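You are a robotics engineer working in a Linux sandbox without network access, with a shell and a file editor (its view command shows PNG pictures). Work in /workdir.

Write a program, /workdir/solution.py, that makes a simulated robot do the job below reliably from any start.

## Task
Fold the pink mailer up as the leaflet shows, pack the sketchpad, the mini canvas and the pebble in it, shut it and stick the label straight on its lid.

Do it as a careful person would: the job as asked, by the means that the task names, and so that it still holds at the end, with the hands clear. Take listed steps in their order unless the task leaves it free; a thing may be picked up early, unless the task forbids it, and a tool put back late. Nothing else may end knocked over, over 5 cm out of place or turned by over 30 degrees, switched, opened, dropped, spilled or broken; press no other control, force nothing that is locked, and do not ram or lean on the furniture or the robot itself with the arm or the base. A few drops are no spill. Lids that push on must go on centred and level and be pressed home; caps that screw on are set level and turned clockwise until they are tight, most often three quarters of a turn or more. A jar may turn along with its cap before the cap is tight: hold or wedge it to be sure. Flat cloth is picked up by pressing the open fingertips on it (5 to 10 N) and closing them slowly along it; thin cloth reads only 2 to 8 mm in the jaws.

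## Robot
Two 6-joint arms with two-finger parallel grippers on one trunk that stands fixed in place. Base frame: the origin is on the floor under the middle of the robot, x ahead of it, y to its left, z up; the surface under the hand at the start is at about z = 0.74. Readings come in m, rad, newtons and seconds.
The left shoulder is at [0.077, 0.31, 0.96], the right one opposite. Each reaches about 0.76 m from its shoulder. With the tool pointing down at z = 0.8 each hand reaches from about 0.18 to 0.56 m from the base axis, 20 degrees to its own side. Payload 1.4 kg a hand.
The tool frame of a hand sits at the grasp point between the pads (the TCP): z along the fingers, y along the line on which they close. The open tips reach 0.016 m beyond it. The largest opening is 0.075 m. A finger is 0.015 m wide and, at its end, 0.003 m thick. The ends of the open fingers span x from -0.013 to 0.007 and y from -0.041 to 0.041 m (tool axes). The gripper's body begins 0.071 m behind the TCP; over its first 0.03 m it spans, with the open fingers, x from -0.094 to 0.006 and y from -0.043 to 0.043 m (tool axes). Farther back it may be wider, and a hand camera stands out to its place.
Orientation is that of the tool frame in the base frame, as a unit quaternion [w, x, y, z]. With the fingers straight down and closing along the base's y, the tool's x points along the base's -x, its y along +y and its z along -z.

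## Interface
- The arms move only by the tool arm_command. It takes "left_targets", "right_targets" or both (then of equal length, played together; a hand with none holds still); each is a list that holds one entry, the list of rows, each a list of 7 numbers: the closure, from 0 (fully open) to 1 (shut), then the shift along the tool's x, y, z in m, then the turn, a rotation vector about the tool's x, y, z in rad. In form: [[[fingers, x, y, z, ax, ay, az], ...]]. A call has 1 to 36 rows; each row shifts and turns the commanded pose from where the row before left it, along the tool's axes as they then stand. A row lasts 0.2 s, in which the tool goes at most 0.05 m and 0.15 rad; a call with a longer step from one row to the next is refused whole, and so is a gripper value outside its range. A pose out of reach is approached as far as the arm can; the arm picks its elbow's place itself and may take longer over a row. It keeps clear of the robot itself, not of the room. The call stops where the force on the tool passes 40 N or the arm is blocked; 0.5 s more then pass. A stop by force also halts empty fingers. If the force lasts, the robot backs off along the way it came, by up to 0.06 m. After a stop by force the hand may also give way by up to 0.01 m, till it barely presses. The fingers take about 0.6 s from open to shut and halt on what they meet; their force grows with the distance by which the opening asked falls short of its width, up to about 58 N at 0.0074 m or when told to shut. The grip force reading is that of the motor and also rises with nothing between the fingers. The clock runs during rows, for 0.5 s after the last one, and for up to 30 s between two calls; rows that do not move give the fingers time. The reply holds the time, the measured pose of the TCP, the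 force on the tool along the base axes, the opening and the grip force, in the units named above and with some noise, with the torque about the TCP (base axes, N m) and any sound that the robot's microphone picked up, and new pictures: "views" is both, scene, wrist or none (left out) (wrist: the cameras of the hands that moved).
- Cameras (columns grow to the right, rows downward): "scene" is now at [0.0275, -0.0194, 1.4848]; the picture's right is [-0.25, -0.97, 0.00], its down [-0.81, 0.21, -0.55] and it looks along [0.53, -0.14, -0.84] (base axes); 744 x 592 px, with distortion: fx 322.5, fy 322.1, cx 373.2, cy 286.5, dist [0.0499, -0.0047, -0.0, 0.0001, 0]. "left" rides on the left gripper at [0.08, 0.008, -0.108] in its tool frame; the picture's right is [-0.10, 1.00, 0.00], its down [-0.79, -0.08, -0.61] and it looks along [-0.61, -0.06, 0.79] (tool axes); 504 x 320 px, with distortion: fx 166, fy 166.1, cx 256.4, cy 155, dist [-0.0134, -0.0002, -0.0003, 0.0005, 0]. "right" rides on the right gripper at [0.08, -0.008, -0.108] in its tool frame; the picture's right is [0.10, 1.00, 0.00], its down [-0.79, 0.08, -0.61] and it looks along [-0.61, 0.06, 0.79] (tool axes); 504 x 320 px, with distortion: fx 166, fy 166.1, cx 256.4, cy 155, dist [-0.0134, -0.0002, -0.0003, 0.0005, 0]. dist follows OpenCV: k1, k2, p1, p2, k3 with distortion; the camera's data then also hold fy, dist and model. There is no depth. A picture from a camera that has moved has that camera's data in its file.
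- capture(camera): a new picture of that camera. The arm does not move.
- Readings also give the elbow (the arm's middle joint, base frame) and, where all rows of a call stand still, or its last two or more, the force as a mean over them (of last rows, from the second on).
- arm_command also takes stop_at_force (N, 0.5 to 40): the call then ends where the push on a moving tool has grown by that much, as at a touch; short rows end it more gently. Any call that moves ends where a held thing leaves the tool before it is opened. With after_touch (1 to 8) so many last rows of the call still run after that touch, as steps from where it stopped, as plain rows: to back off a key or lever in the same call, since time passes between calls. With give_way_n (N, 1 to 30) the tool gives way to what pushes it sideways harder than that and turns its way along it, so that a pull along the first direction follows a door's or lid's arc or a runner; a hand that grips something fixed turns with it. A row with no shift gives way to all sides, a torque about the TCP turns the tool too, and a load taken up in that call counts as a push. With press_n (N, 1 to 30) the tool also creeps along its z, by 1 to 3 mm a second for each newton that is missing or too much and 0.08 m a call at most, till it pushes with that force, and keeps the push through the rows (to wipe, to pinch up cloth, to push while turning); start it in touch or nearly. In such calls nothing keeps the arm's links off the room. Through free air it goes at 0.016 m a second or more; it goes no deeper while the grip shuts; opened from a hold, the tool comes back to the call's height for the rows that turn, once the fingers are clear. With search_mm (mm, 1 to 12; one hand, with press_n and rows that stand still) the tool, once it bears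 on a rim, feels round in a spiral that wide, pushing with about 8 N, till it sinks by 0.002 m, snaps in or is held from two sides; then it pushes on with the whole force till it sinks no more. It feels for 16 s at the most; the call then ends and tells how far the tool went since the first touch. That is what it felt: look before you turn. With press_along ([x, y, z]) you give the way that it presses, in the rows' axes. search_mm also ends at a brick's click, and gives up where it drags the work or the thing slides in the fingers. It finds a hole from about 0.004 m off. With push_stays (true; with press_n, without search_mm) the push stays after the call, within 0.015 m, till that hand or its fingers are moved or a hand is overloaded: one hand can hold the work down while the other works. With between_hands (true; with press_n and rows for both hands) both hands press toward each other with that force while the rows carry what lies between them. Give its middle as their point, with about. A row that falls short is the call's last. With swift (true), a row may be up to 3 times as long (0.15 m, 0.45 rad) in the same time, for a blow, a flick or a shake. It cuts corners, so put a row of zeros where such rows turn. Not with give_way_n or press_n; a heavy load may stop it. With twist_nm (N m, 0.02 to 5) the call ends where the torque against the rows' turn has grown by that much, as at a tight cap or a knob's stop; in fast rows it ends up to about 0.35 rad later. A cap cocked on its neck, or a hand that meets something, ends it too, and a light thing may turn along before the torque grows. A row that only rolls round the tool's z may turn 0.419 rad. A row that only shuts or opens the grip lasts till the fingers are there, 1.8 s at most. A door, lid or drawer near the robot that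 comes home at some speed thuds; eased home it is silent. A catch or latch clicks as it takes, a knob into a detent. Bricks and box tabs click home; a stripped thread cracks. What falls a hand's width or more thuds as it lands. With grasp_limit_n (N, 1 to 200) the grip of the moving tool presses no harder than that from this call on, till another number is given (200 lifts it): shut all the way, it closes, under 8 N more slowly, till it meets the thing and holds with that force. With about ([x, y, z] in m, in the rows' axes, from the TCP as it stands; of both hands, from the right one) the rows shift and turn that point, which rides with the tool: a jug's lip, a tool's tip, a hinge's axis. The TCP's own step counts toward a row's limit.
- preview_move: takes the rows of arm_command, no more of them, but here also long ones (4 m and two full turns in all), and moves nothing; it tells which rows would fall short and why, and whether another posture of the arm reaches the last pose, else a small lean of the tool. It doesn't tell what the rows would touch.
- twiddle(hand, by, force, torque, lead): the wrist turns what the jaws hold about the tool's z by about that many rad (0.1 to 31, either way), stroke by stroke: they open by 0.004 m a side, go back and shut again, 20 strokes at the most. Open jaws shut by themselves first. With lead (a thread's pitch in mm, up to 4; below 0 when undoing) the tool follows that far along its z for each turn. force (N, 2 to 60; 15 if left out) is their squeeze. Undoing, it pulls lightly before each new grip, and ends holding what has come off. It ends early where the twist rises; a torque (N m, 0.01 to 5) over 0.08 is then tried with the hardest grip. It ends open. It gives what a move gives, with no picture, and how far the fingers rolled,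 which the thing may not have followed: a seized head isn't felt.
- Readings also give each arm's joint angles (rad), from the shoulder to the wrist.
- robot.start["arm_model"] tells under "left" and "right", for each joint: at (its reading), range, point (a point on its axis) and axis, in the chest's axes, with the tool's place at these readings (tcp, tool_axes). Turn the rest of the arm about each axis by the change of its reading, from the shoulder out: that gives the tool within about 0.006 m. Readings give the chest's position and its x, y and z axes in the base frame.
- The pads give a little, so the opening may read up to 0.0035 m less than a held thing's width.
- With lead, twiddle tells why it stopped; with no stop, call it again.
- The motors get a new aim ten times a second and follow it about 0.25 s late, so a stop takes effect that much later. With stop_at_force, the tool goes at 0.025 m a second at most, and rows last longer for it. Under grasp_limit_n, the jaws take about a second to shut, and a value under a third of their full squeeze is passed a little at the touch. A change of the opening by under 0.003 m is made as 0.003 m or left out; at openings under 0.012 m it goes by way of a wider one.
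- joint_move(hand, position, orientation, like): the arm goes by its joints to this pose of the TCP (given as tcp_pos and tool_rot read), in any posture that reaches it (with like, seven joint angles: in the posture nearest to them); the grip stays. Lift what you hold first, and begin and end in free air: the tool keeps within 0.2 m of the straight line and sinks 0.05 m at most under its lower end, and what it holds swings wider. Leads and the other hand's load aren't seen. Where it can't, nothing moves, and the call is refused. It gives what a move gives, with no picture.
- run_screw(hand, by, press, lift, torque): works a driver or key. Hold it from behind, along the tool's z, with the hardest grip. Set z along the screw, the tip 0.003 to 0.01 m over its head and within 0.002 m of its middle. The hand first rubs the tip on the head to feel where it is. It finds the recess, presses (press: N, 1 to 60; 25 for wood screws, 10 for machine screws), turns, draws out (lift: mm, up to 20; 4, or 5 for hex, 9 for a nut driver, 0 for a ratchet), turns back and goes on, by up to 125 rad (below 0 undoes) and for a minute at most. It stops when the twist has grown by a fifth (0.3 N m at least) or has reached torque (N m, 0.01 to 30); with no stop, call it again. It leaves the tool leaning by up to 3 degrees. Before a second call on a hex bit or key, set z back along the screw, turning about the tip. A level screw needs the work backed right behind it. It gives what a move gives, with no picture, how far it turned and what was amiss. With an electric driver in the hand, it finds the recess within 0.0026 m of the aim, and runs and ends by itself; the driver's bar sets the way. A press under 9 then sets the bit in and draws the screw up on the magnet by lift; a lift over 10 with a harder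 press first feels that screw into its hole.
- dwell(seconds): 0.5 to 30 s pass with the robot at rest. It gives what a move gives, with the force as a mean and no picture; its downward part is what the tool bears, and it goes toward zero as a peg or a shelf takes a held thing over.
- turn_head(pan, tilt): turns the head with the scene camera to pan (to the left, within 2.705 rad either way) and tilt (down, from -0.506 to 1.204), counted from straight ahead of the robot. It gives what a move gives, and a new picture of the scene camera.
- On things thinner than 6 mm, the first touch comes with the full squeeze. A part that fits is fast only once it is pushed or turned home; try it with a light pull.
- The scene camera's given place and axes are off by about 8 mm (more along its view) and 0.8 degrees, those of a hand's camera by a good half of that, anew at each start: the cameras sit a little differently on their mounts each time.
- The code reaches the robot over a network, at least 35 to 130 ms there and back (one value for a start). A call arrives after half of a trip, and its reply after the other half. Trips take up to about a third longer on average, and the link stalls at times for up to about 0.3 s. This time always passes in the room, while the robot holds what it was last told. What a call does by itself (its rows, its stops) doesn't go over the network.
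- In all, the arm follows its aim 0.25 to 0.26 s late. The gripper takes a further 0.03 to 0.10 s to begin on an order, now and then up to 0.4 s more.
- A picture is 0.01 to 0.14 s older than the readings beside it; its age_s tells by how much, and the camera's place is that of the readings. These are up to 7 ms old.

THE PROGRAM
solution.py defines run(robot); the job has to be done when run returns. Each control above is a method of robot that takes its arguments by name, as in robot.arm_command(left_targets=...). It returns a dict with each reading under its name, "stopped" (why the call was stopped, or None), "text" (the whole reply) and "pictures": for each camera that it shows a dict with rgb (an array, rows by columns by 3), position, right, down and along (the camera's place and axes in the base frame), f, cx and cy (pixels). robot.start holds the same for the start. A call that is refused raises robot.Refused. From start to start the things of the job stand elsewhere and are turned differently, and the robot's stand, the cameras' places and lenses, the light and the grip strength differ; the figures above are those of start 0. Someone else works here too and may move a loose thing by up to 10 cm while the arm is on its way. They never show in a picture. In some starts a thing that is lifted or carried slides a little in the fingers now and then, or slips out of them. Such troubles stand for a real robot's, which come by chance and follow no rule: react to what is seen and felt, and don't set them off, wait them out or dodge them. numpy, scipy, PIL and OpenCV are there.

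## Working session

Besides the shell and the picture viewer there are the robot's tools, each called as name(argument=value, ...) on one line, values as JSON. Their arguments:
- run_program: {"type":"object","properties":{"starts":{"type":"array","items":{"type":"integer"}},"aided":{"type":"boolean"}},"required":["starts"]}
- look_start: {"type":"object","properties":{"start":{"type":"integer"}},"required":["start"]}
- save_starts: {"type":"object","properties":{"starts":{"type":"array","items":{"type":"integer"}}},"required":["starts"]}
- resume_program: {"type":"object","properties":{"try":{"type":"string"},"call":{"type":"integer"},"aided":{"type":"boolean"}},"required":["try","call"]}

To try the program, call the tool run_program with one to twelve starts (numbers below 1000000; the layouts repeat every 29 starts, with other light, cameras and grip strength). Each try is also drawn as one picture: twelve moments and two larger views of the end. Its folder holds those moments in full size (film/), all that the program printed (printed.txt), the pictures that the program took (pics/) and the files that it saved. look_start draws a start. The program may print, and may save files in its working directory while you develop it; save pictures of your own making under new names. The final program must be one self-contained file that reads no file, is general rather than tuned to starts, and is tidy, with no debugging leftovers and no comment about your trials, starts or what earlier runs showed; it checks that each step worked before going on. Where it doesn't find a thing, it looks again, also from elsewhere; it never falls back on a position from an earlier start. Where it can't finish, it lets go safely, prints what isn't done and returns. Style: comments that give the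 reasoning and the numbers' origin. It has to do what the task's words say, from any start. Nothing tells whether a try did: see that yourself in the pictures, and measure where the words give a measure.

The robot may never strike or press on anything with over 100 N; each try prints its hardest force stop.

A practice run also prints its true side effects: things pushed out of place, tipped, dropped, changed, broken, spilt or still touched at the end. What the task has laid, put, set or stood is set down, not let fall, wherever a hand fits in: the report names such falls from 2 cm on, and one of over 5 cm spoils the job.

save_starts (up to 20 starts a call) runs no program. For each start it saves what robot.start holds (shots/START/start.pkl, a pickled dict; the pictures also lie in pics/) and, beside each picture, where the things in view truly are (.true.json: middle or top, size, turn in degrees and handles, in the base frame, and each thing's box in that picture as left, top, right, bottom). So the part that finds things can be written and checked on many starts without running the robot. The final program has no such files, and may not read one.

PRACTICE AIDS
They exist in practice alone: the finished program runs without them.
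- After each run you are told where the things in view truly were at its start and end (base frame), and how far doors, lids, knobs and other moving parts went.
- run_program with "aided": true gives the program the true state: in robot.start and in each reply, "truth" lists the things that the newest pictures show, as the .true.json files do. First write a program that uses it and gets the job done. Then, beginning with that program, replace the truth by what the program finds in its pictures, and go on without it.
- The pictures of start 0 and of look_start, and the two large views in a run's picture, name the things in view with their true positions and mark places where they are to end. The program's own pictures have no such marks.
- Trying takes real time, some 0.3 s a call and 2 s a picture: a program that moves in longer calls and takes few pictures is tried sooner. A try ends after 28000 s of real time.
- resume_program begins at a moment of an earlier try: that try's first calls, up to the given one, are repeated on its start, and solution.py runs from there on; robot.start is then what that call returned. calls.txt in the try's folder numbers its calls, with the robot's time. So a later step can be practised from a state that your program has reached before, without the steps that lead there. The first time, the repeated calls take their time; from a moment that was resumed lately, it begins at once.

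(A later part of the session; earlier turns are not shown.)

run_program(starts=[166,128,129,130,131,132,133,134,135,136], aided=false)

```text
start 166: the program ran to its end; ended at 1052 s after 491 calls; force stops 0; side effects: none; picture: runs/093_start166/film.png
truly, at the start (base frame, m): pink mailer middle [0.448, -0.101, 0.741], turned -88.0 degrees; sketchpad middle [0.727, 0.288, 0.754], turned -168.0 degrees; pink mailer inside top [0.452, -0.101, 0.743], turned -88.0 degrees; mini canvas middle [0.656, 0.229, 0.754], turned 108.0 degrees; pebble middle [0.637, 0.307, 0.755], turned -76.0 degrees; label middle [0.52, 0.237, 0.821], turned 104.0 degrees; pink mailer front wall middle [0.358, -0.104, 0.741], turned to 0.0 degrees (shut 90.0, open 0.0); pink mailer left front ear middle [0.356, 0.012, 0.741], turned to -0.0 degrees (shut 90.0, open 0.0); pink mailer right front ear middle [0.362, -0.22, 0.741], turned to -0.0 degrees (shut 90.0, open 0.0); pink mailer left outer wall middle [0.445, 0.024, 0.741], turned to -0.0 degrees (shut 90.0, open 0.0); pink mailer left wall top middle [0.444, 0.058, 0.741], turned to 0.0 degrees (shut 90.0, open 0.0); pink mailer left inner wall middle [0.443, 0.093, 0.741], turned to 0.0 degrees (shut 90.0, open 0.0); pink mailer right outer wall middle [0.452, -0.226, 0.741], turned to -0.0 degrees (shut 90.0, open 0.0); pink mailer right wall top middle [0.453, -0.261, 0.741], turned to 0.0 degrees (shut 90.0, open 0.0); pink mailer back wall middle [0.539, -0.099, 0.741], turned to -0.0 degrees (shut 90.0, open 0.0); pink mailer left back ear middle [0.534, 0.017, 0.741], turned to 0.0 degrees (shut 90.0, open 0.0)
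truly, at the end (base frame, m): label middle [0.41, -0.136, 0.804], turned 78.0 degrees; folded white t-shirt middle [0.487, -0.62, 0.771], turned -89.0 degrees; pink mailer right wall top middle [0.385, -0.202, 0.805], turned to 89.6 degrees (shut 90.0, open 0.0); folded teal t-shirt middle [0.497, -0.616, 0.75], turned -91.0 degrees; pink mailer right outer wall middle [0.384, -0.205, 0.773], turned to 89.6 degrees (shut 90.0, open 0.0); pink mailer right inner wall middle [0.386, -0.198, 0.774], turned to 89.8 degrees (shut 90.0, open 0.0); label feeder middle [0.481, 0.227, 0.783], turned 103.0 degrees
truly, parts that move: pink mailer front wall turns from 90 (shut) to 0 (open) degrees: 0 at the start, -0.6 to 92.3 on the way, 89.4 at the end; pink mailer left front ear turns from 90 (shut) to 0 (open) degrees: -0 at the start, -0 to 166.8 on the way, 89.5 at the end; pink mailer right front ear turns from 90 (shut) to 0 (open) degrees: -0 at the start, -0 to 167.3 on the way, 89.5 at the end; pink mailer left outer wall turns from 90 (shut) to 0 (open) degrees: -0 at the start, -0.1 to 90.4 on the way, 89.6 at the end; pink mailer left wall top turns from 90 (shut) to 0 (open) degrees: 0 at the start, -0.3 to 100.4 on the way, 87.5 at the end; pink mailer left inner wall turns from 90 (shut) to 0 (open) degrees: 0 at the start, 0 to 104.3 on the way, 91.9 at the end; pink mailer right outer wall turns from 90 (shut) to 0 (open) degrees: -0 at the start, -0.1 to 90.4 on the way, 89.6 at the end; pink mailer right wall top turns from 90 (shut) to 0 (open) degrees: 0 at the start, -0.6 to 98.7 on the way, 89.6 at the end
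the label is 8 mm from its place and turned by 3 degrees
done

start 128: the program ran to its end; ended at 1042 s after 478 calls; force stops 1, the hardest at 40 N; side effects: none; picture: runs/093_start128/film.png
truly, at the start (base frame, m): pink mailer middle [0.338, -0.216, 0.741], turned -108.0 degrees; sketchpad middle [0.298, 0.159, 0.754], turned 5.0 degrees; pink mailer inside top [0.342, -0.218, 0.743], turned -108.0 degrees; mini canvas middle [0.375, 0.208, 0.754], turned -79.0 degrees; pebble middle [0.384, 0.129, 0.755], turned 97.0 degrees; label middle [0.509, 0.184, 0.821], turned -83.0 degrees; pink mailer left front ear middle [0.29, -0.078, 0.741], turned to -0.0 degrees (shut 90.0, open 0.0); pink mailer front wall middle [0.252, -0.188, 0.741], turned to 0.0 degrees (shut 90.0, open 0.0); pink mailer left outer wall middle [0.377, -0.098, 0.741], turned to -0.0 degrees (shut 90.0, open 0.0); pink mailer left wall top middle [0.388, -0.064, 0.741], turned to 0.0 degrees (shut 90.0, open 0.0); pink mailer left inner wall middle [0.399, -0.032, 0.741], turned to 0.0 degrees (shut 90.0, open 0.0); pink mailer left back ear middle [0.459, -0.134, 0.741], turned to 0.0 degrees (shut 90.0, open 0.0); pink mailer back wall middle [0.424, -0.245, 0.741], turned to -0.0 degrees (shut 90.0, open 0.0); pink mailer right front ear middle [0.217, -0.299, 0.741], turned to -0.0 degrees (shut 90.0, open 0.0); pink mailer right outer wall middle [0.299, -0.335, 0.741], turned to -0.0 degrees (shut 90.0, open 0.0); pink mailer right wall top middle [0.288, -0.368, 0.741], turned to 0.0 degrees (shut 90.0, open 0.0)
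truly, at the end (base frame, m): label middle [0.371, -0.116, 0.804], turned -103.0 degrees; folded white t-shirt middle [0.387, -0.67, 0.771], turned -89.0 degrees; folded teal t-shirt middle [0.397, -0.666, 0.75], turned -91.0 degrees; pink mailer right wall top middle [0.354, -0.186, 0.805], turned to 88.0 degrees (shut 90.0, open 0.0); pink mailer right outer wall middle [0.353, -0.189, 0.773], turned to 89.6 degrees (shut 90.0, open 0.0); pink mailer right inner wall middle [0.355, -0.182, 0.774], turned to 91.4 degrees (shut 90.0, open 0.0); small grey board middle [0.439, 0.176, 0.743], turned -83.0 degrees
truly, parts that move: pink mailer left front ear turns from 90 (shut) to 0 (open) degrees: -0 at the start, -0 to 167.8 on the way, 89.5 at the end; pink mailer front wall turns from 90 (shut) to 0 (open) degrees: 0 at the start, -2.3 to 92.3 on the way, 89.4 at the end; pink mailer left outer wall turns from 90 (shut) to 0 (open) degrees: -0 at the start, -0.1 to 90.4 on the way, 89.6 at the end; pink mailer left wall top turns from 90 (shut) to 0 (open) degrees: 0 at the start, -0.6 to 103.2 on the way, 88.8 at the end; pink mailer left inner wall turns from 90 (shut) to 0 (open) degrees: 0 at the start, 0 to 110.4 on the way, 90.5 at the end; pink mailer left back ear turns from 90 (shut) to 0 (open) degrees: 0 at the start, 0 to 167.9 on the way, 89.5 at the end; pink mailer back wall turns from 90 (shut) to 0 (open) degrees: -0 at the start, -0.5 to 91.2 on the way, 90.8 at the end; pink mailer right front ear turns from 90 (shut) to 0 (open) degrees: -0 at the start, -0 to 167.6 on the way, 89.5 at the end
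creasing the blank: stopped in row 13 (right hand): the force on the tool passed its limit at 40 N (the readings are from after the stop); the commanded pose is now the measured one
the label is 3 mm from its place and turned by 3 degrees
done

start 129: the program ran to its end; ended at 1066 s after 495 calls; force stops 1, the hardest at 40 N; side effects: none; picture: runs/093_start129/film.png
truly, at the start (base frame, m): pink mailer middle [0.394, -0.259, 0.741], turned -72.0 degrees; sketchpad middle [0.404, 0.048, 0.754], turned -7.0 degrees; pink mailer inside top [0.398, -0.258, 0.743], turned -72.0 degrees; mini canvas middle [0.489, 0.082, 0.754], turned -91.0 degrees; pebble middle [0.482, 0.002, 0.755], turned 85.0 degrees; label middle [0.616, 0.031, 0.821], turned -95.0 degrees; pink mailer left front ear middle [0.273, -0.177, 0.741], turned to -0.0 degrees (shut 90.0, open 0.0); pink mailer left outer wall middle [0.355, -0.141, 0.741], turned to -0.0 degrees (shut 90.0, open 0.0); pink mailer left wall top middle [0.344, -0.107, 0.741], turned to 0.0 degrees (shut 90.0, open 0.0); pink mailer front wall middle [0.309, -0.287, 0.741], turned to 0.0 degrees (shut 90.0, open 0.0); pink mailer left inner wall middle [0.334, -0.075, 0.741], turned to 0.0 degrees (shut 90.0, open 0.0); pink mailer left back ear middle [0.443, -0.121, 0.741], turned to 0.0 degrees (shut 90.0, open 0.0); pink mailer back wall middle [0.48, -0.231, 0.741], turned to -0.0 degrees (shut 90.0, open 0.0); pink mailer right front ear middle [0.346, -0.398, 0.741], turned to -0.0 degrees (shut 90.0, open 0.0); pink mailer right outer wall middle [0.433, -0.378, 0.741], turned to -0.0 degrees (shut 90.0, open 0.0); pink mailer left lid wing middle [0.533, -0.103, 0.741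], turned to 0.0 degrees (shut 90.0, open 0.0)
truly, at the end (base frame, m): label middle [0.396, -0.176, 0.804], turned -121.0 degrees; pink mailer right wall top middle [0.363, -0.239, 0.805], turned to 88.9 degrees (shut 90.0, open 0.0); pink mailer right outer wall middle [0.362, -0.242, 0.773], turned to 89.6 degrees (shut 90.0, open 0.0); pink mailer right inner wall middle [0.365, -0.235, 0.774], turned to 90.4 degrees (shut 90.0, open 0.0); folded white t-shirt middle [0.437, -0.77, 0.771], turned -89.0 degrees; pink mailer lid middle [0.408, -0.16, 0.802], turned to 91.5 degrees (shut 90.0, open 0.0); folded teal t-shirt middle [0.447, -0.766, 0.75], turned -91.0 degrees; pink mailer back wall middle [0.459, -0.189, 0.773], turned to 90.8 degrees (shut 90.0, open 0.0); pink mailer front wall middle [0.356, -0.131, 0.773], turned to 89.4 degrees (shut 90.0, open 0.0)
truly, parts that move: pink mailer left front ear turns from 90 (shut) to 0 (open) degrees: -0 at the start, -0 to 166.9 on the way, 89.5 at the end; pink mailer left outer wall turns from 90 (shut) to 0 (open) degrees: -0 at the start, -0.2 to 90.4 on the way, 89.6 at the end; pink mailer left wall top turns from 90 (shut) to 0 (open) degrees: 0 at the start, -0.4 to 100 on the way, 86.4 at the end; pink mailer front wall turns from 90 (shut) to 0 (open) degrees: 0 at the start, -1.1 to 91.5 on the way, 89.4 at the end; pink mailer left inner wall turns from 90 (shut) to 0 (open) degrees: 0 at the start, 0 to 111.1 on the way, 92.9 at the end; pink mailer left back ear turns from 90 (shut) to 0 (open) degrees: 0 at the start, 0 to 169.2 on the way, 89.5 at the end; pink mailer back wall turns from 90 (shut) to 0 (open) degrees: -0 at the start, -0.3 to 92.3 on the way, 90.8 at the end; pink mailer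 right front ear turns from 90 (shut) to 0 (open) degrees: -0 at the start, -0 to 167.2 on the way, 89.5 at the end
creasing the blank: stopped in row 2 (right hand): the force on the tool passed its limit at 40 N (the readings are from after the stop); the commanded pose is now the measured one
the label is 3 mm from its place and turned by 0 degrees
done

start 130: the program ran to its end; ended at 994 s after 490 calls; force stops 0; side effects: none; picture: runs/093_start130/film.png
truly, at the start (base frame, m): pink mailer middle [0.455, -0.225, 0.741], turned -140.0 degrees; sketchpad middle [0.396, 0.176, 0.754], turned -9.0 degrees; pink mailer inside top [0.457, -0.228, 0.743], turned -140.0 degrees; mini canvas middle [0.483, 0.206, 0.754], turned -93.0 degrees; pebble middle [0.473, 0.127, 0.755], turned 83.0 degrees; label middle [0.607, 0.151, 0.821], turned -97.0 degrees; pink mailer front wall middle [0.397, -0.156, 0.741], turned to 0.0 degrees (shut 90.0, open 0.0); pink mailer right front ear middle [0.309, -0.231, 0.741], turned to -0.0 degrees (shut 90.0, open 0.0); pink mailer right outer wall middle [0.359, -0.305, 0.741], turned to -0.0 degrees (shut 90.0, open 0.0); pink mailer right wall top middle [0.332, -0.328, 0.741], turned to 0.0 degrees (shut 90.0, open 0.0); pink mailer right inner wall middle [0.306, -0.35, 0.741], turned to 0.0 degrees (shut 90.0, open 0.0); pink mailer left front ear middle [0.487, -0.082, 0.741], turned to -0.0 degrees (shut 90.0, open 0.0); pink mailer right back ear middle [0.423, -0.368, 0.741], turned to 0.0 degrees (shut 90.0, open 0.0); pink mailer back wall middle [0.513, -0.295, 0.741], turned to -0.0 degrees (shut 90.0, open 0.0); pink mailer left outer wall middle [0.551, -0.145, 0.741], turned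 to -0.0 degrees (shut 90.0, open 0.0); pink mailer left wall top middle [0.577, -0.122, 0.741], turned to 0.0 degrees (shut 90.0, open 0.0)
truly, at the end (base frame, m): label middle [0.377, -0.114, 0.804], turned -112.0 degrees; folded white t-shirt middle [0.387, -0.72, 0.771], turned -89.0 degrees; folded teal t-shirt middle [0.397, -0.716, 0.75], turned -91.0 degrees; pink mailer right wall top middle [0.35, -0.177, 0.805], turned to 89.0 degrees (shut 90.0, open 0.0); pink mailer right outer wall middle [0.349, -0.18, 0.773], turned to 89.6 degrees (shut 90.0, open 0.0); pink mailer right inner wall middle [0.352, -0.174, 0.774], turned to 90.3 degrees (shut 90.0, open 0.0)
truly, parts that move: pink mailer front wall turns from 90 (shut) to 0 (open) degrees: 0 at the start, -0.7 to 92.3 on the way, 89.4 at the end; pink mailer right front ear turns from 90 (shut) to 0 (open) degrees: -0 at the start, -0 to 168.1 on the way, 89.5 at the end; pink mailer right outer wall turns from 90 (shut) to 0 (open) degrees: -0 at the start, -0.1 to 90.4 on the way, 89.6 at the end; pink mailer right wall top turns from 90 (shut) to 0 (open) degrees: 0 at the start, -0.7 to 98.2 on the way, 89 at the end; pink mailer right inner wall turns from 90 (shut) to 0 (open) degrees: 0 at the start, 0 to 109.5 on the way, 90.3 at the end; pink mailer left front ear turns from 90 (shut) to 0 (open) degrees: -0 at the start, -0 to 169.1 on the way, 89.5 at the end; pink mailer right back ear turns from 90 (shut) to 0 (open) degrees: 0 at the start, 0 to 168.8 on the way, 89.5 at the end; pink mailer back wall turns from 90 (shut) to 0 (open) degrees: -0 at the start, -0.2 to 92.3 on the way, 90.8 at the end
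the label is 3 mm from its place and turned by 1 degrees
done

start 131: the program ran to its end; ended at 1123 s after 503 calls; force stops 1, the hardest at 40 N; side effects: none; picture: runs/093_start131/film.png
truly, at the start (base frame, m): pink mailer middle [0.407, -0.386, 0.741], turned -49.0 degrees; sketchpad middle [0.383, -0.055, 0.754], turned 70.0 degrees; pink mailer inside top [0.41, -0.383, 0.743], turned -49.0 degrees; mini canvas middle [0.37, 0.035, 0.754], turned -14.0 degrees; pebble middle [0.446, 0.011, 0.755], turned 162.0 degrees; label middle [0.449, 0.147, 0.821], turned -18.0 degrees; pink mailer left wall top middle [0.301, -0.266, 0.741], turned to 0.0 degrees (shut 90.0, open 0.0); pink mailer left inner wall middle [0.278, -0.24, 0.741], turned to 0.0 degrees (shut 90.0, open 0.0); pink mailer left outer wall middle [0.324, -0.292, 0.741], turned to -0.0 degrees (shut 90.0, open 0.0); pink mailer left front ear middle [0.263, -0.358, 0.741], turned to -0.0 degrees (shut 90.0, open 0.0); pink mailer left back ear middle [0.397, -0.24, 0.741], turned to 0.0 degrees (shut 90.0, open 0.0); label feeder middle [0.461, 0.186, 0.783], turned -18.0 degrees; pink mailer front wall middle [0.339, -0.446, 0.741], turned to 0.0 degrees (shut 90.0, open 0.0); pink mailer back wall middle [0.475, -0.326, 0.741], turned to -0.0 degrees (shut 90.0, open 0.0); pink mailer left lid wing middle [0.472, -0.188, 0.741], turned to 0.0 degrees (shut 90.0, open 0.0); pink mailer lid middle [0.541, -0.267, 0.741], turned to -0.0 degrees (shut 90.0, open 0.0)
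truly, at the end (base frame, m): label middle [0.427, -0.225, 0.804], turned -150.0 degrees; pink mailer right wall top middle [0.365, -0.259, 0.805], turned to 87.3 degrees (shut 90.0, open 0.0); pink mailer right outer wall middle [0.362, -0.261, 0.773], turned to 89.6 degrees (shut 90.0, open 0.0); pink mailer right lid wing middle [0.372, -0.256, 0.779], turned to 89.1 degrees (shut 90.0, open 0.0); folded white t-shirt middle [0.387, -0.77, 0.771], turned -89.0 degrees; pink mailer lid middle [0.444, -0.215, 0.802], turned to 91.5 degrees (shut 90.0, open 0.0); folded teal t-shirt middle [0.397, -0.766, 0.75], turned -91.0 degrees; pink mailer front wall middle [0.414, -0.163, 0.773], turned to 89.3 degrees (shut 90.0, open 0.0); label feeder middle [0.461, 0.185, 0.783], turned -18.0 degrees
truly, parts that move: pink mailer left wall top turns from 90 (shut) to 0 (open) degrees: 0 at the start, -0.5 to 107.7 on the way, 87.8 at the end; pink mailer left inner wall turns from 90 (shut) to 0 (open) degrees: 0 at the start, 0 to 111.8 on the way, 91.5 at the end; pink mailer left outer wall turns from 90 (shut) to 0 (open) degrees: -0 at the start, -0.1 to 90.3 on the way, 89.6 at the end; pink mailer left front ear turns from 90 (shut) to 0 (open) degrees: -0 at the start, -0 to 166.1 on the way, 89.5 at the end; pink mailer left back ear turns from 90 (shut) to 0 (open) degrees: 0 at the start, 0 to 168.3 on the way, 89.5 at the end; pink mailer front wall turns from 90 (shut) to 0 (open) degrees: 0 at the start, 0 to 92.3 on the way, 89.3 at the end; pink mailer back wall turns from 90 (shut) to 0 (open) degrees: -0 at the start, -0.4 to 91.2 on the way, 90.8 at the end; pink mailer left lid wing turns from 90 (shut) to 0 (open) degrees: 0 at the start, -0.5 to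 171.3 on the way, 89.1 at the end
creasing the blank: stopped in row 6 (right hand): the force on the tool passed its limit at 40 N (the readings are from after the stop); the commanded pose is now the measured one
the label is 3 mm from its place and turned by 1 degrees
done

start 132: the program ran to its end; ended at 1005 s after 459 calls; force stops 0; side effects: none; picture: runs/093_start132/film.png
truly, at the start (base frame, m): pink mailer middle [0.359, -0.223, 0.741], turned -56.0 degrees; sketchpad middle [0.542, 0.177, 0.754], turned -163.0 degrees; pink mailer inside top [0.362, -0.221, 0.743], turned -56.0 degrees; mini canvas middle [0.477, 0.113, 0.754], turned 113.0 degrees; pebble middle [0.451, 0.189, 0.755], turned -71.0 degrees; label middle [0.34, 0.109, 0.821], turned 109.0 degrees; pink mailer left wall top middle [0.269, -0.091, 0.741], turned to 0.0 degrees (shut 90.0, open 0.0); pink mailer left inner wall middle [0.249, -0.063, 0.741], turned to 0.0 degrees (shut 90.0, open 0.0); pink mailer left outer wall middle [0.288, -0.12, 0.741], turned to -0.0 degrees (shut 90.0, open 0.0); pink mailer left front ear middle [0.22, -0.178, 0.741], turned to -0.0 degrees (shut 90.0, open 0.0); pink mailer left back ear middle [0.367, -0.077, 0.741], turned to 0.0 degrees (shut 90.0, open 0.0); label feeder middle [0.302, 0.096, 0.783], turned 109.0 degrees; pink mailer front wall middle [0.284, -0.274, 0.741], turned to 0.0 degrees (shut 90.0, open 0.0); pink mailer back wall middle [0.434, -0.172, 0.741], turned to -0.0 degrees (shut 90.0, open 0.0); pink mailer left lid wing middle [0.448, -0.035, 0.741], turned to 0.0 degrees (shut 90.0, open 0.0); pink mailer lid middle [0.507, -0.122, 0.741], turned to -0.0 degrees (shut 90.0, open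 0.0)
truly, at the end (base frame, m): label middle [0.377, -0.145, 0.804], turned 75.0 degrees; folded white t-shirt middle [0.337, -0.72, 0.771], turned -89.0 degrees; folded teal t-shirt middle [0.347, -0.716, 0.75], turned -91.0 degrees; pink mailer right wall top middle [0.36, -0.213, 0.804], turned to 90.5 degrees (shut 90.0, open 0.0); pink mailer right outer wall middle [0.359, -0.216, 0.773], turned to 89.6 degrees (shut 90.0, open 0.0); pink mailer right inner wall middle [0.361, -0.209, 0.773], turned to 88.9 degrees (shut 90.0, open 0.0); pink mailer right lid wing middle [0.363, -0.205, 0.779], turned to 89.1 degrees (shut 90.0, open 0.0); pink mailer lid middle [0.383, -0.126, 0.802], turned to 91.5 degrees (shut 90.0, open 0.0); pink mailer front wall middle [0.325, -0.111, 0.773], turned to 89.4 degrees (shut 90.0, open 0.0)
truly, parts that move: pink mailer left wall top turns from 90 (shut) to 0 (open) degrees: 0 at the start, -0.6 to 96.2 on the way, 86.1 at the end; pink mailer left inner wall turns from 90 (shut) to 0 (open) degrees: 0 at the start, 0 to 111 on the way, 93.2 at the end; pink mailer left outer wall turns from 90 (shut) to 0 (open) degrees: -0 at the start, -0.2 to 90.3 on the way, 89.6 at the end; pink mailer left front ear turns from 90 (shut) to 0 (open) degrees: -0 at the start, -0 to 168.1 on the way, 89.5 at the end; pink mailer left back ear turns from 90 (shut) to 0 (open) degrees: 0 at the start, 0 to 168.4 on the way, 89.5 at the end; pink mailer front wall turns from 90 (shut) to 0 (open) degrees: 0 at the start, -1.7 to 91.2 on the way, 89.4 at the end; pink mailer back wall turns from 90 (shut) to 0 (open) degrees: -0 at the start, -0.3 to 91.2 on the way, 90.8 at the end; pink mailer left lid wing turns from 90 (shut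) to 0 (open) degrees: 0 at the start, 0 to 169.8 on the way, 89.1 at the end
the label is 1 mm from its place and turned by 1 degrees
done

start 133: the program ran to its end; ended at 1018 s after 482 calls; force stops 0; side effects: none; picture: runs/093_start133/film.png
truly, at the start (base frame, m): pink mailer middle [0.339, -0.27, 0.741], turned -105.0 degrees; sketchpad middle [0.344, 0.05, 0.754], turned 9.0 degrees; pink mailer inside top [0.343, -0.271, 0.743], turned -105.0 degrees; mini canvas middle [0.417, 0.105, 0.754], turned -75.0 degrees; pebble middle [0.432, 0.027, 0.755], turned 101.0 degrees; label middle [0.553, 0.091, 0.821], turned -79.0 degrees; pink mailer front wall middle [0.251, -0.247, 0.741], turned to -0.0 degrees (shut 90.0, open 0.0); pink mailer left front ear middle [0.282, -0.135, 0.741], turned to -0.0 degrees (shut 90.0, open 0.0); pink mailer left outer wall middle [0.37, -0.149, 0.741], turned to -0.0 degrees (shut 90.0, open 0.0); pink mailer back wall middle [0.426, -0.292, 0.741], turned to -0.0 degrees (shut 90.0, open 0.0); pink mailer right front ear middle [0.223, -0.36, 0.741], turned to -0.0 degrees (shut 90.0, open 0.0); pink mailer right outer wall middle [0.307, -0.391, 0.741], turned to -0.0 degrees (shut 90.0, open 0.0); pink mailer left wall top middle [0.379, -0.115, 0.741], turned to 0.0 degrees (shut 90.0, open 0.0); pink mailer left back ear middle [0.454, -0.18, 0.741], turned to 0.0 degrees (shut 90.0, open 0.0); small grey board middle [0.484, 0.077, 0.743], turned -79.0 degrees; pink mailer right wall top middle [0.298, -0.424, 0.741], turned to 0.0 degrees (shut 90.0, open 0.0)
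truly, at the end (base frame, m): label middle [0.421, -0.171, 0.804], turned -105.0 degrees; pink mailer right wall top middle [0.402, -0.24, 0.805], turned to 88.1 degrees (shut 90.0, open 0.0); pink mailer right outer wall middle [0.401, -0.244, 0.773], turned to 89.6 degrees (shut 90.0, open 0.0); pink mailer right inner wall middle [0.403, -0.237, 0.774], turned to 91.3 degrees (shut 90.0, open 0.0); folded white t-shirt middle [0.387, -0.77, 0.771], turned -89.0 degrees; folded teal t-shirt middle [0.397, -0.765, 0.75], turned -91.0 degrees; pink mailer lid middle [0.424, -0.153, 0.802], turned to 91.4 degrees (shut 90.0, open 0.0); pink mailer front wall middle [0.366, -0.138, 0.773], turned to 89.3 degrees (shut 90.0, open 0.0)
truly, parts that move: pink mailer front wall turns from 90 (shut) to 0 (open) degrees: -0 at the start, -0.8 to 92.3 on the way, 89.3 at the end; pink mailer left front ear turns from 90 (shut) to 0 (open) degrees: -0 at the start, -0 to 167.3 on the way, 89.5 at the end; pink mailer left outer wall turns from 90 (shut) to 0 (open) degrees: -0 at the start, -0.1 to 90.1 on the way, 89.6 at the end; pink mailer back wall turns from 90 (shut) to 0 (open) degrees: -0 at the start, -0.3 to 92.3 on the way, 90.9 at the end; pink mailer right front ear turns from 90 (shut) to 0 (open) degrees: -0 at the start, -0 to 167.2 on the way, 89.5 at the end; pink mailer right outer wall turns from 90 (shut) to 0 (open) degrees: -0 at the start, -0.1 to 90.2 on the way, 89.6 at the end; pink mailer left wall top turns from 90 (shut) to 0 (open) degrees: 0 at the start, -0.6 to 99 on the way, 85.9 at the end; pink mailer left back ear turns from 90 (shut) to 0 (open) degrees: 0 at the start, 0 to 167.2 on the way, 89.5 at the end
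the label is 2 mm from its place and turned by -0 degrees
done

start 134: the program ran to its end; ended at 1477 s after 706 calls; force stops 0; side effects: none; picture: runs/093_start134/film.png
truly, at the start (base frame, m): pink mailer middle [0.364, -0.116, 0.741], turned -74.0 degrees; sketchpad middle [0.563, 0.363, 0.754], turned -151.0 degrees; pink mailer inside top [0.368, -0.115, 0.743], turned -74.0 degrees; mini canvas middle [0.514, 0.286, 0.754], turned 125.0 degrees; pebble middle [0.472, 0.354, 0.755], turned -59.0 degrees; label middle [0.381, 0.252, 0.821], turned 121.0 degrees; pink mailer left front ear middle [0.246, -0.029, 0.741], turned to -0.0 degrees (shut 90.0, open 0.0); pink mailer left outer wall middle [0.329, 0.004, 0.741], turned to -0.0 degrees (shut 90.0, open 0.0); pink mailer left wall top middle [0.319, 0.038, 0.741], turned to 0.0 degrees (shut 90.0, open 0.0); pink mailer left inner wall middle [0.309, 0.07, 0.741], turned to 0.0 degrees (shut 90.0, open 0.0); label feeder middle [0.347, 0.231, 0.783], turned 121.0 degrees; pink mailer front wall middle [0.277, -0.141, 0.741], turned to 0.0 degrees (shut 90.0, open 0.0); pink mailer left back ear middle [0.417, 0.021, 0.741], turned to 0.0 degrees (shut 90.0, open 0.0); pink mailer back wall middle [0.451, -0.09, 0.741], turned to -0.0 degrees (shut 90.0, open 0.0); small grey board middle [0.442, 0.289, 0.743], turned 121.0 degrees; pink mailer left lid wing middle [0.507, 0.036, 0.741], turned to 0.0 degrees (shut 90.0, open 0.0)
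truly, at the end (base frame, m): pink mailer middle [0.407, -0.13, 0.741], turned -127.0 degrees; sketchpad middle [0.563, 0.363, 0.754], turned -151.0 degrees; pink mailer inside top [0.41, -0.132, 0.743], turned -127.0 degrees; mini canvas middle [0.514, 0.286, 0.754], turned 125.0 degrees; pebble middle [0.472, 0.354, 0.755], turned -59.0 degrees; label middle [0.381, 0.252, 0.821], turned 121.0 degrees; folded white t-shirt middle [0.387, -0.57, 0.771], turned -89.0 degrees; folded teal t-shirt middle [0.397, -0.565, 0.75], turned -91.0 degrees; pink mailer right inner wall middle [0.291, -0.283, 0.752], turned to 20.4 degrees (shut 90.0, open 0.0); pink mailer right lid wing middle [0.458, -0.3, 0.829], turned to -1.0 degrees (shut 90.0, open 0.0); pink mailer right wall top middle [0.311, -0.257, 0.742], turned to -0.3 degrees (shut 90.0, open 0.0); label feeder middle [0.347, 0.231, 0.783], turned 121.0 degrees; pink mailer right back ear middle [0.401, -0.24, 0.781], turned to 85.8 degrees (shut 90.0, open 0.0); pink mailer right outer wall middle [0.332, -0.229, 0.742], turned to 0.2 degrees (shut 90.0, open 0.0); small grey board middle [0.442, 0.289, 0.743], turned 121.0 degrees; pink mailer right front ear middle [0.308, -0.168, 0.781], turned to 87.8 degrees (shut 90.0, open 0.0)
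truly, parts that move: pink mailer left front ear turns from 90 (shut) to 0 (open) degrees: -0 at the start, -0 to 164 on the way, 86.6 at the end; pink mailer left outer wall turns from 90 (shut) to 0 (open) degrees: -0 at the start, -0.1 to 42.3 on the way, 17.1 at the end; pink mailer left wall top turns from 90 (shut) to 0 (open) degrees: 0 at the start, -0.5 to 107.3 on the way, 53.1 at the end; pink mailer left inner wall turns from 90 (shut) to 0 (open) degrees: 0 at the start, 0 to 47.2 on the way, 13.7 at the end; pink mailer front wall turns from 90 (shut) to 0 (open) degrees: 0 at the start, 0 to 92.3 on the way, 53.1 at the end; pink mailer left back ear turns from 90 (shut) to 0 (open) degrees: 0 at the start, 0 to 167 on the way, 86.5 at the end; pink mailer back wall turns from 90 (shut) to 0 (open) degrees: -0 at the start, -0.4 to 92.3 on the way, 46.2 at the end; pink mailer left lid wing turns from 90 (shut) to 0 (open) degrees: 0 at the start, -1.2 to 0.3 on the way, -1.2 at the end
locking the left side: the mailer is not as it was thought to be
locking the left side: the mailer is not as it was thought to be
locking the left side: the mailer is not as it was thought to be
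locking the left side: the mailer is not as it was thought to be
locking the left side: the mailer is not as it was thought to be
locking the left side: the mailer is not as it was thought to be
locking the left side: the mailer is not as it was thought to be
locking the left side: the mailer is not as it was thought to be
locking the left side: the mailer is not as it was thought to be
locking the left side: the mailer is not as it was thought to be
not done: stuck at locking the left side

start 135: the program ran to its end; ended at 1225 s after 577 calls; force stops 0; side effects: none; picture: runs/093_start135/film.png
truly, at the start (base frame, m): pink mailer middle [0.381, -0.336, 0.741], turned -59.0 degrees; sketchpad middle [0.338, 0.028, 0.754], turned 12.0 degrees; pink mailer inside top [0.384, -0.334, 0.743], turned -59.0 degrees; mini canvas middle [0.408, 0.086, 0.754], turned -72.0 degrees; pebble middle [0.427, 0.008, 0.755], turned 104.0 degrees; label middle [0.544, 0.078, 0.821], turned -76.0 degrees; pink mailer left outer wall middle [0.317, -0.228, 0.741], turned to -0.0 degrees (shut 90.0, open 0.0); pink mailer left wall top middle [0.299, -0.199, 0.741], turned to 0.0 degrees (shut 90.0, open 0.0); pink mailer left front ear middle [0.245, -0.282, 0.741], turned to -0.0 degrees (shut 90.0, open 0.0); pink mailer left inner wall middle [0.281, -0.169, 0.741], turned to 0.0 degrees (shut 90.0, open 0.0); pink mailer left back ear middle [0.398, -0.19, 0.741], turned to 0.0 degrees (shut 90.0, open 0.0); pink mailer front wall middle [0.304, -0.382, 0.741], turned to 0.0 degrees (shut 90.0, open 0.0); pink mailer back wall middle [0.459, -0.289, 0.741], turned to -0.0 degrees (shut 90.0, open 0.0); pink mailer left lid wing middle [0.481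, -0.153, 0.741], turned to 0.0 degrees (shut 90.0, open 0.0); pink mailer lid middle [0.535, -0.243, 0.741], turned to -0.0 degrees (shut 90.0, open 0.0); pink mailer right outer wall middle [0.445, -0.443, 0.741], turned to -0.0 degrees (shut 90.0, open 0.0)
truly, at the end (base frame, m): label middle [0.382, -0.187, 0.804], turned -105.0 degrees; pink mailer right wall top middle [0.363, -0.257, 0.805], turned to 88.3 degrees (shut 90.0, open 0.0); pink mailer right outer wall middle [0.363, -0.26, 0.773], turned to 89.6 degrees (shut 90.0, open 0.0); pink mailer right inner wall middle [0.364, -0.253, 0.774], turned to 91.1 degrees (shut 90.0, open 0.0); pink mailer right lid wing middle [0.366, -0.249, 0.779], turned to 89.1 degrees (shut 90.0, open 0.0); folded white t-shirt middle [0.387, -0.77, 0.771], turned -89.0 degrees; pink mailer lid middle [0.388, -0.17, 0.802], turned to 91.5 degrees (shut 90.0, open 0.0); folded teal t-shirt middle [0.397, -0.765, 0.75], turned -91.0 degrees; pink mailer front wall middle [0.33, -0.154, 0.773], turned to 89.3 degrees (shut 90.0, open 0.0)
truly, parts that move: pink mailer left outer wall turns from 90 (shut) to 0 (open) degrees: -0 at the start, -0.1 to 90.4 on the way, 89.6 at the end; pink mailer left wall top turns from 90 (shut) to 0 (open) degrees: 0 at the start, -0.6 to 104.1 on the way, 87.5 at the end; pink mailer left front ear turns from 90 (shut) to 0 (open) degrees: -0 at the start, -0 to 160.7 on the way, 89.5 at the end; pink mailer left inner wall turns from 90 (shut) to 0 (open) degrees: 0 at the start, 0 to 105.5 on the way, 91.8 at the end; pink mailer left back ear turns from 90 (shut) to 0 (open) degrees: 0 at the start, 0 to 168.3 on the way, 89.5 at the end; pink mailer front wall turns from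 90 (shut) to 0 (open) degrees: 0 at the start, 0 to 92.3 on the way, 89.3 at the end; pink mailer back wall turns from 90 (shut) to 0 (open) degrees: -0 at the start, -0.3 to 92.3 on the way, 90.8 at the end; pink mailer left lid wing turns from 90 (shut) to 0 (open) degrees: 0 at the start, -0.2 to 168.9 on the way, 97.8 at the end
locking the left side: the finger slips off the front ear
the label is 1 mm from its place and turned by 1 degrees
done

start 136: the program ran to its end; ended at 1082 s after 486 calls; force stops 1, the hardest at 40 N; side effects: none; picture: runs/093_start136/film.png
truly, at the start (base frame, m): pink mailer middle [0.353, -0.13, 0.741], turned -41.0 degrees; sketchpad middle [0.31, 0.269, 0.754], turned 14.0 degrees; pink mailer inside top [0.356, -0.127, 0.743], turned -41.0 degrees; mini canvas middle [0.378, 0.33, 0.754], turned -70.0 degrees; pebble middle [0.4, 0.253, 0.755], turned 106.0 degrees; label middle [0.515, 0.328, 0.821], turned -74.0 degrees; pink mailer left outer wall middle [0.258, -0.049, 0.741], turned to -0.0 degrees (shut 90.0, open 0.0); pink mailer left wall top middle [0.232, -0.026, 0.741], turned to 0.0 degrees (shut 90.0, open 0.0); pink mailer left inner wall middle [0.206, -0.004, 0.741], turned to 0.0 degrees (shut 90.0, open 0.0); pink mailer left back ear middle [0.323, 0.013, 0.741], turned to 0.0 degrees (shut 90.0, open 0.0); pink mailer left front ear middle [0.207, -0.122, 0.741], turned to -0.0 degrees (shut 90.0, open 0.0); pink mailer back wall middle [0.412, -0.062, 0.741], turned to -0.0 degrees (shut 90.0, open 0.0); pink mailer left lid wing middle [0.391, 0.075, 0.741], turned to 0.0 degrees (shut 90.0, open 0.0); pink mailer front wall middle [0.294, -0.199, 0.741], turned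 to 0.0 degrees (shut 90.0, open 0.0); pink mailer lid middle [0.47, 0.006, 0.741], turned to -0.0 degrees (shut 90.0, open 0.0); pink mailer right back ear middle [0.499, -0.139, 0.741], turned to 0.0 degrees (shut 90.0, open 0.0)
truly, at the end (base frame, m): label middle [0.39, -0.14, 0.803], turned -104.0 degrees; folded white t-shirt middle [0.34, -0.576, 0.771], turned -95.0 degrees; folded teal t-shirt middle [0.347, -0.566, 0.75], turned -91.0 degrees; small grey board middle [0.447, 0.308, 0.743], turned -74.0 degrees; pink mailer right wall top middle [0.386, -0.196, 0.804], turned to 90.5 degrees (shut 90.0, open 0.0); pink mailer right outer wall middle [0.386, -0.199, 0.773], turned to 89.6 degrees (shut 90.0, open 0.0); pink mailer right inner wall middle [0.388, -0.192, 0.773], turned to 88.9 degrees (shut 90.0, open 0.0); label feeder middle [0.554, 0.339, 0.783], turned -74.0 degrees; yellow t-shirt middle [0.607, -0.554, 0.768], its own corners (two of the hem, then the upper outer ends) [[0.67, -0.572, 0.742], [0.642, -0.485, 0.742], [0.611, -0.458, 0.741], [0.651, -0.636, 0.741]], the middle of its top edge [0.508, -0.533, 0.742], 20% lying open
truly, parts that move: pink mailer left outer wall turns from 90 (shut) to 0 (open) degrees: -0 at the start, -0.2 to 90.4 on the way, 89.6 at the end; pink mailer left wall top turns from 90 (shut) to 0 (open) degrees: 0 at the start, -0.6 to 104.1 on the way, 87.3 at the end; pink mailer left inner wall turns from 90 (shut) to 0 (open) degrees: 0 at the start, 0 to 108.9 on the way, 92 at the end; pink mailer left back ear turns from 90 (shut) to 0 (open) degrees: 0 at the start, 0 to 169.4 on the way, 89.5 at the end; pink mailer left front ear turns from 90 (shut) to 0 (open) degrees: -0 at the start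, -0 to 168.1 on the way, 89.5 at the end; pink mailer back wall turns from 90 (shut) to 0 (open) degrees: -0 at the start, -0.2 to 92.3 on the way, 90.8 at the end; pink mailer left lid wing turns from 90 (shut) to 0 (open) degrees: 0 at the start, -0.4 to 169.2 on the way, 90.7 at the end; pink mailer front wall turns from 90 (shut) to 0 (open) degrees: 0 at the start, -0.2 to 92.3 on the way, 89.4 at the end
locking the right side: stopped in row 3 (right hand): the force on the tool passed its limit at 40 N (the readings are from after the stop); the commanded pose is now the measured one
the label is 21 mm from its place and turned by 3 degrees
done
```

```bash
cd /workdir; ls runs/093_start136 runs/093_start136/film; ls runs/093_start136/pics | tail -12; grep -n "from its place" -B32 -A14 src/label.py | head -120
```

```text
runs/093_start136:
calls.txt
film
film.png
pics
printed.txt
solution.py

runs/093_start136/film:
00_0s.png
01_34s.png
02_85s.png
03_113s.png
04_166s.png
05_237s.png
06_335s.png
07_518s.png
08_708s.png
09_828s.png
10_963s.png
11_1082s.png
501_right.json
501_right.png
505_left.json
505_left.png
513_right.json
513_right.png
516_right.json
516_right.png
534_right.json
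534_right.png
535_right.json
535_right.png
95-        G.move(arm, W(.065, speed=.08, wait=1))
96-    # From here on the label may stick to the lid, so it is no longer the hand's to take away.
97-    arm.load = 0
98-    G.desk.forget('label')
99-    G.move(arm, W(.03, speed=.05), W(.008, speed=.03))
100-    # The fingertips press a little way from the pads, on the part of the label that is lying.
101-    away = G.box.frame[:3, :3] @ spin(turn) @ [0, .012, 0]
102-
103-    def P(up, **pace):
104-        w = on_label(G, other, lean, .008, up, **pace)
105-        w.tip[:3, 3] += away
106-        return w
107-
108-    G.move(other, P(.04), P(.012), P(0, speed=.03), P(0, push=downward(8)))
109-    G.clasp(arm, .012)
110-    G.move(arm, W(.012, .012, .04, speed=.03), W(.06, .012, .07))
111-    G.move(other, P(.005), P(.05))
112-
113-
114-def smooth(G, arm, lean):
115-    """Presses the label on all over, with both fingertips at once, and then sees where it is."""
116-    G.jump(arm, on_label(G, arm, lean, 0, .06, .024, wait=1))
117-    for gap, places in ((.024, (0, .02, -.02)), (.064, (-.02, 0, .02))):
118-        G.move(arm, *[on_label(G, arm, lean, X, up, gap, push=downward(force), speed=.06)
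119-                      for X in places for up, force in ((.01, 0), (0, 10), (.01, 0))])
120-    G.move(arm, on_label(G, arm, lean, .02, .11, OPEN, wait=1))
121-    look(G, arm, .006, {'lid': 3})
122-    if not G.rehearsing and not FAKE:
123-        seen = find(take_picture(G, arm)[0], 'label', G.box.frame @ pose(p=LABEL_ON_LID), .05)
124-        if seen is None:
125-            raise Trouble('the label is not on the lid')
126-        seen = inv(G.box.frame) @ seen
127:        print(f'the label is {1000 * length(seen[:2, 3] - LABEL_ON_LID[:2]):.0f} mm from its place and turned by '
128-              f'{wrap(heading_of(seen), 180):.0f} degrees')
129-    G.labelled = True
130-
131-
132-def label_grips(G):
133-    """The grips by which the label could be drawn off its feeder if the mailer were out of the way, with their ease."""
134-    def peel_freely(G, *grip):
135-        G.box.place = np.array([1, 0, 0])
136-        for arm in G.arms:
137-            G.park(arm)
138-        peel(G, *grip)
139-
140-    grips = {}
141-    for grip in itertools.product(G.arms, range(-120, 121, 15), (-1, 1)):
```

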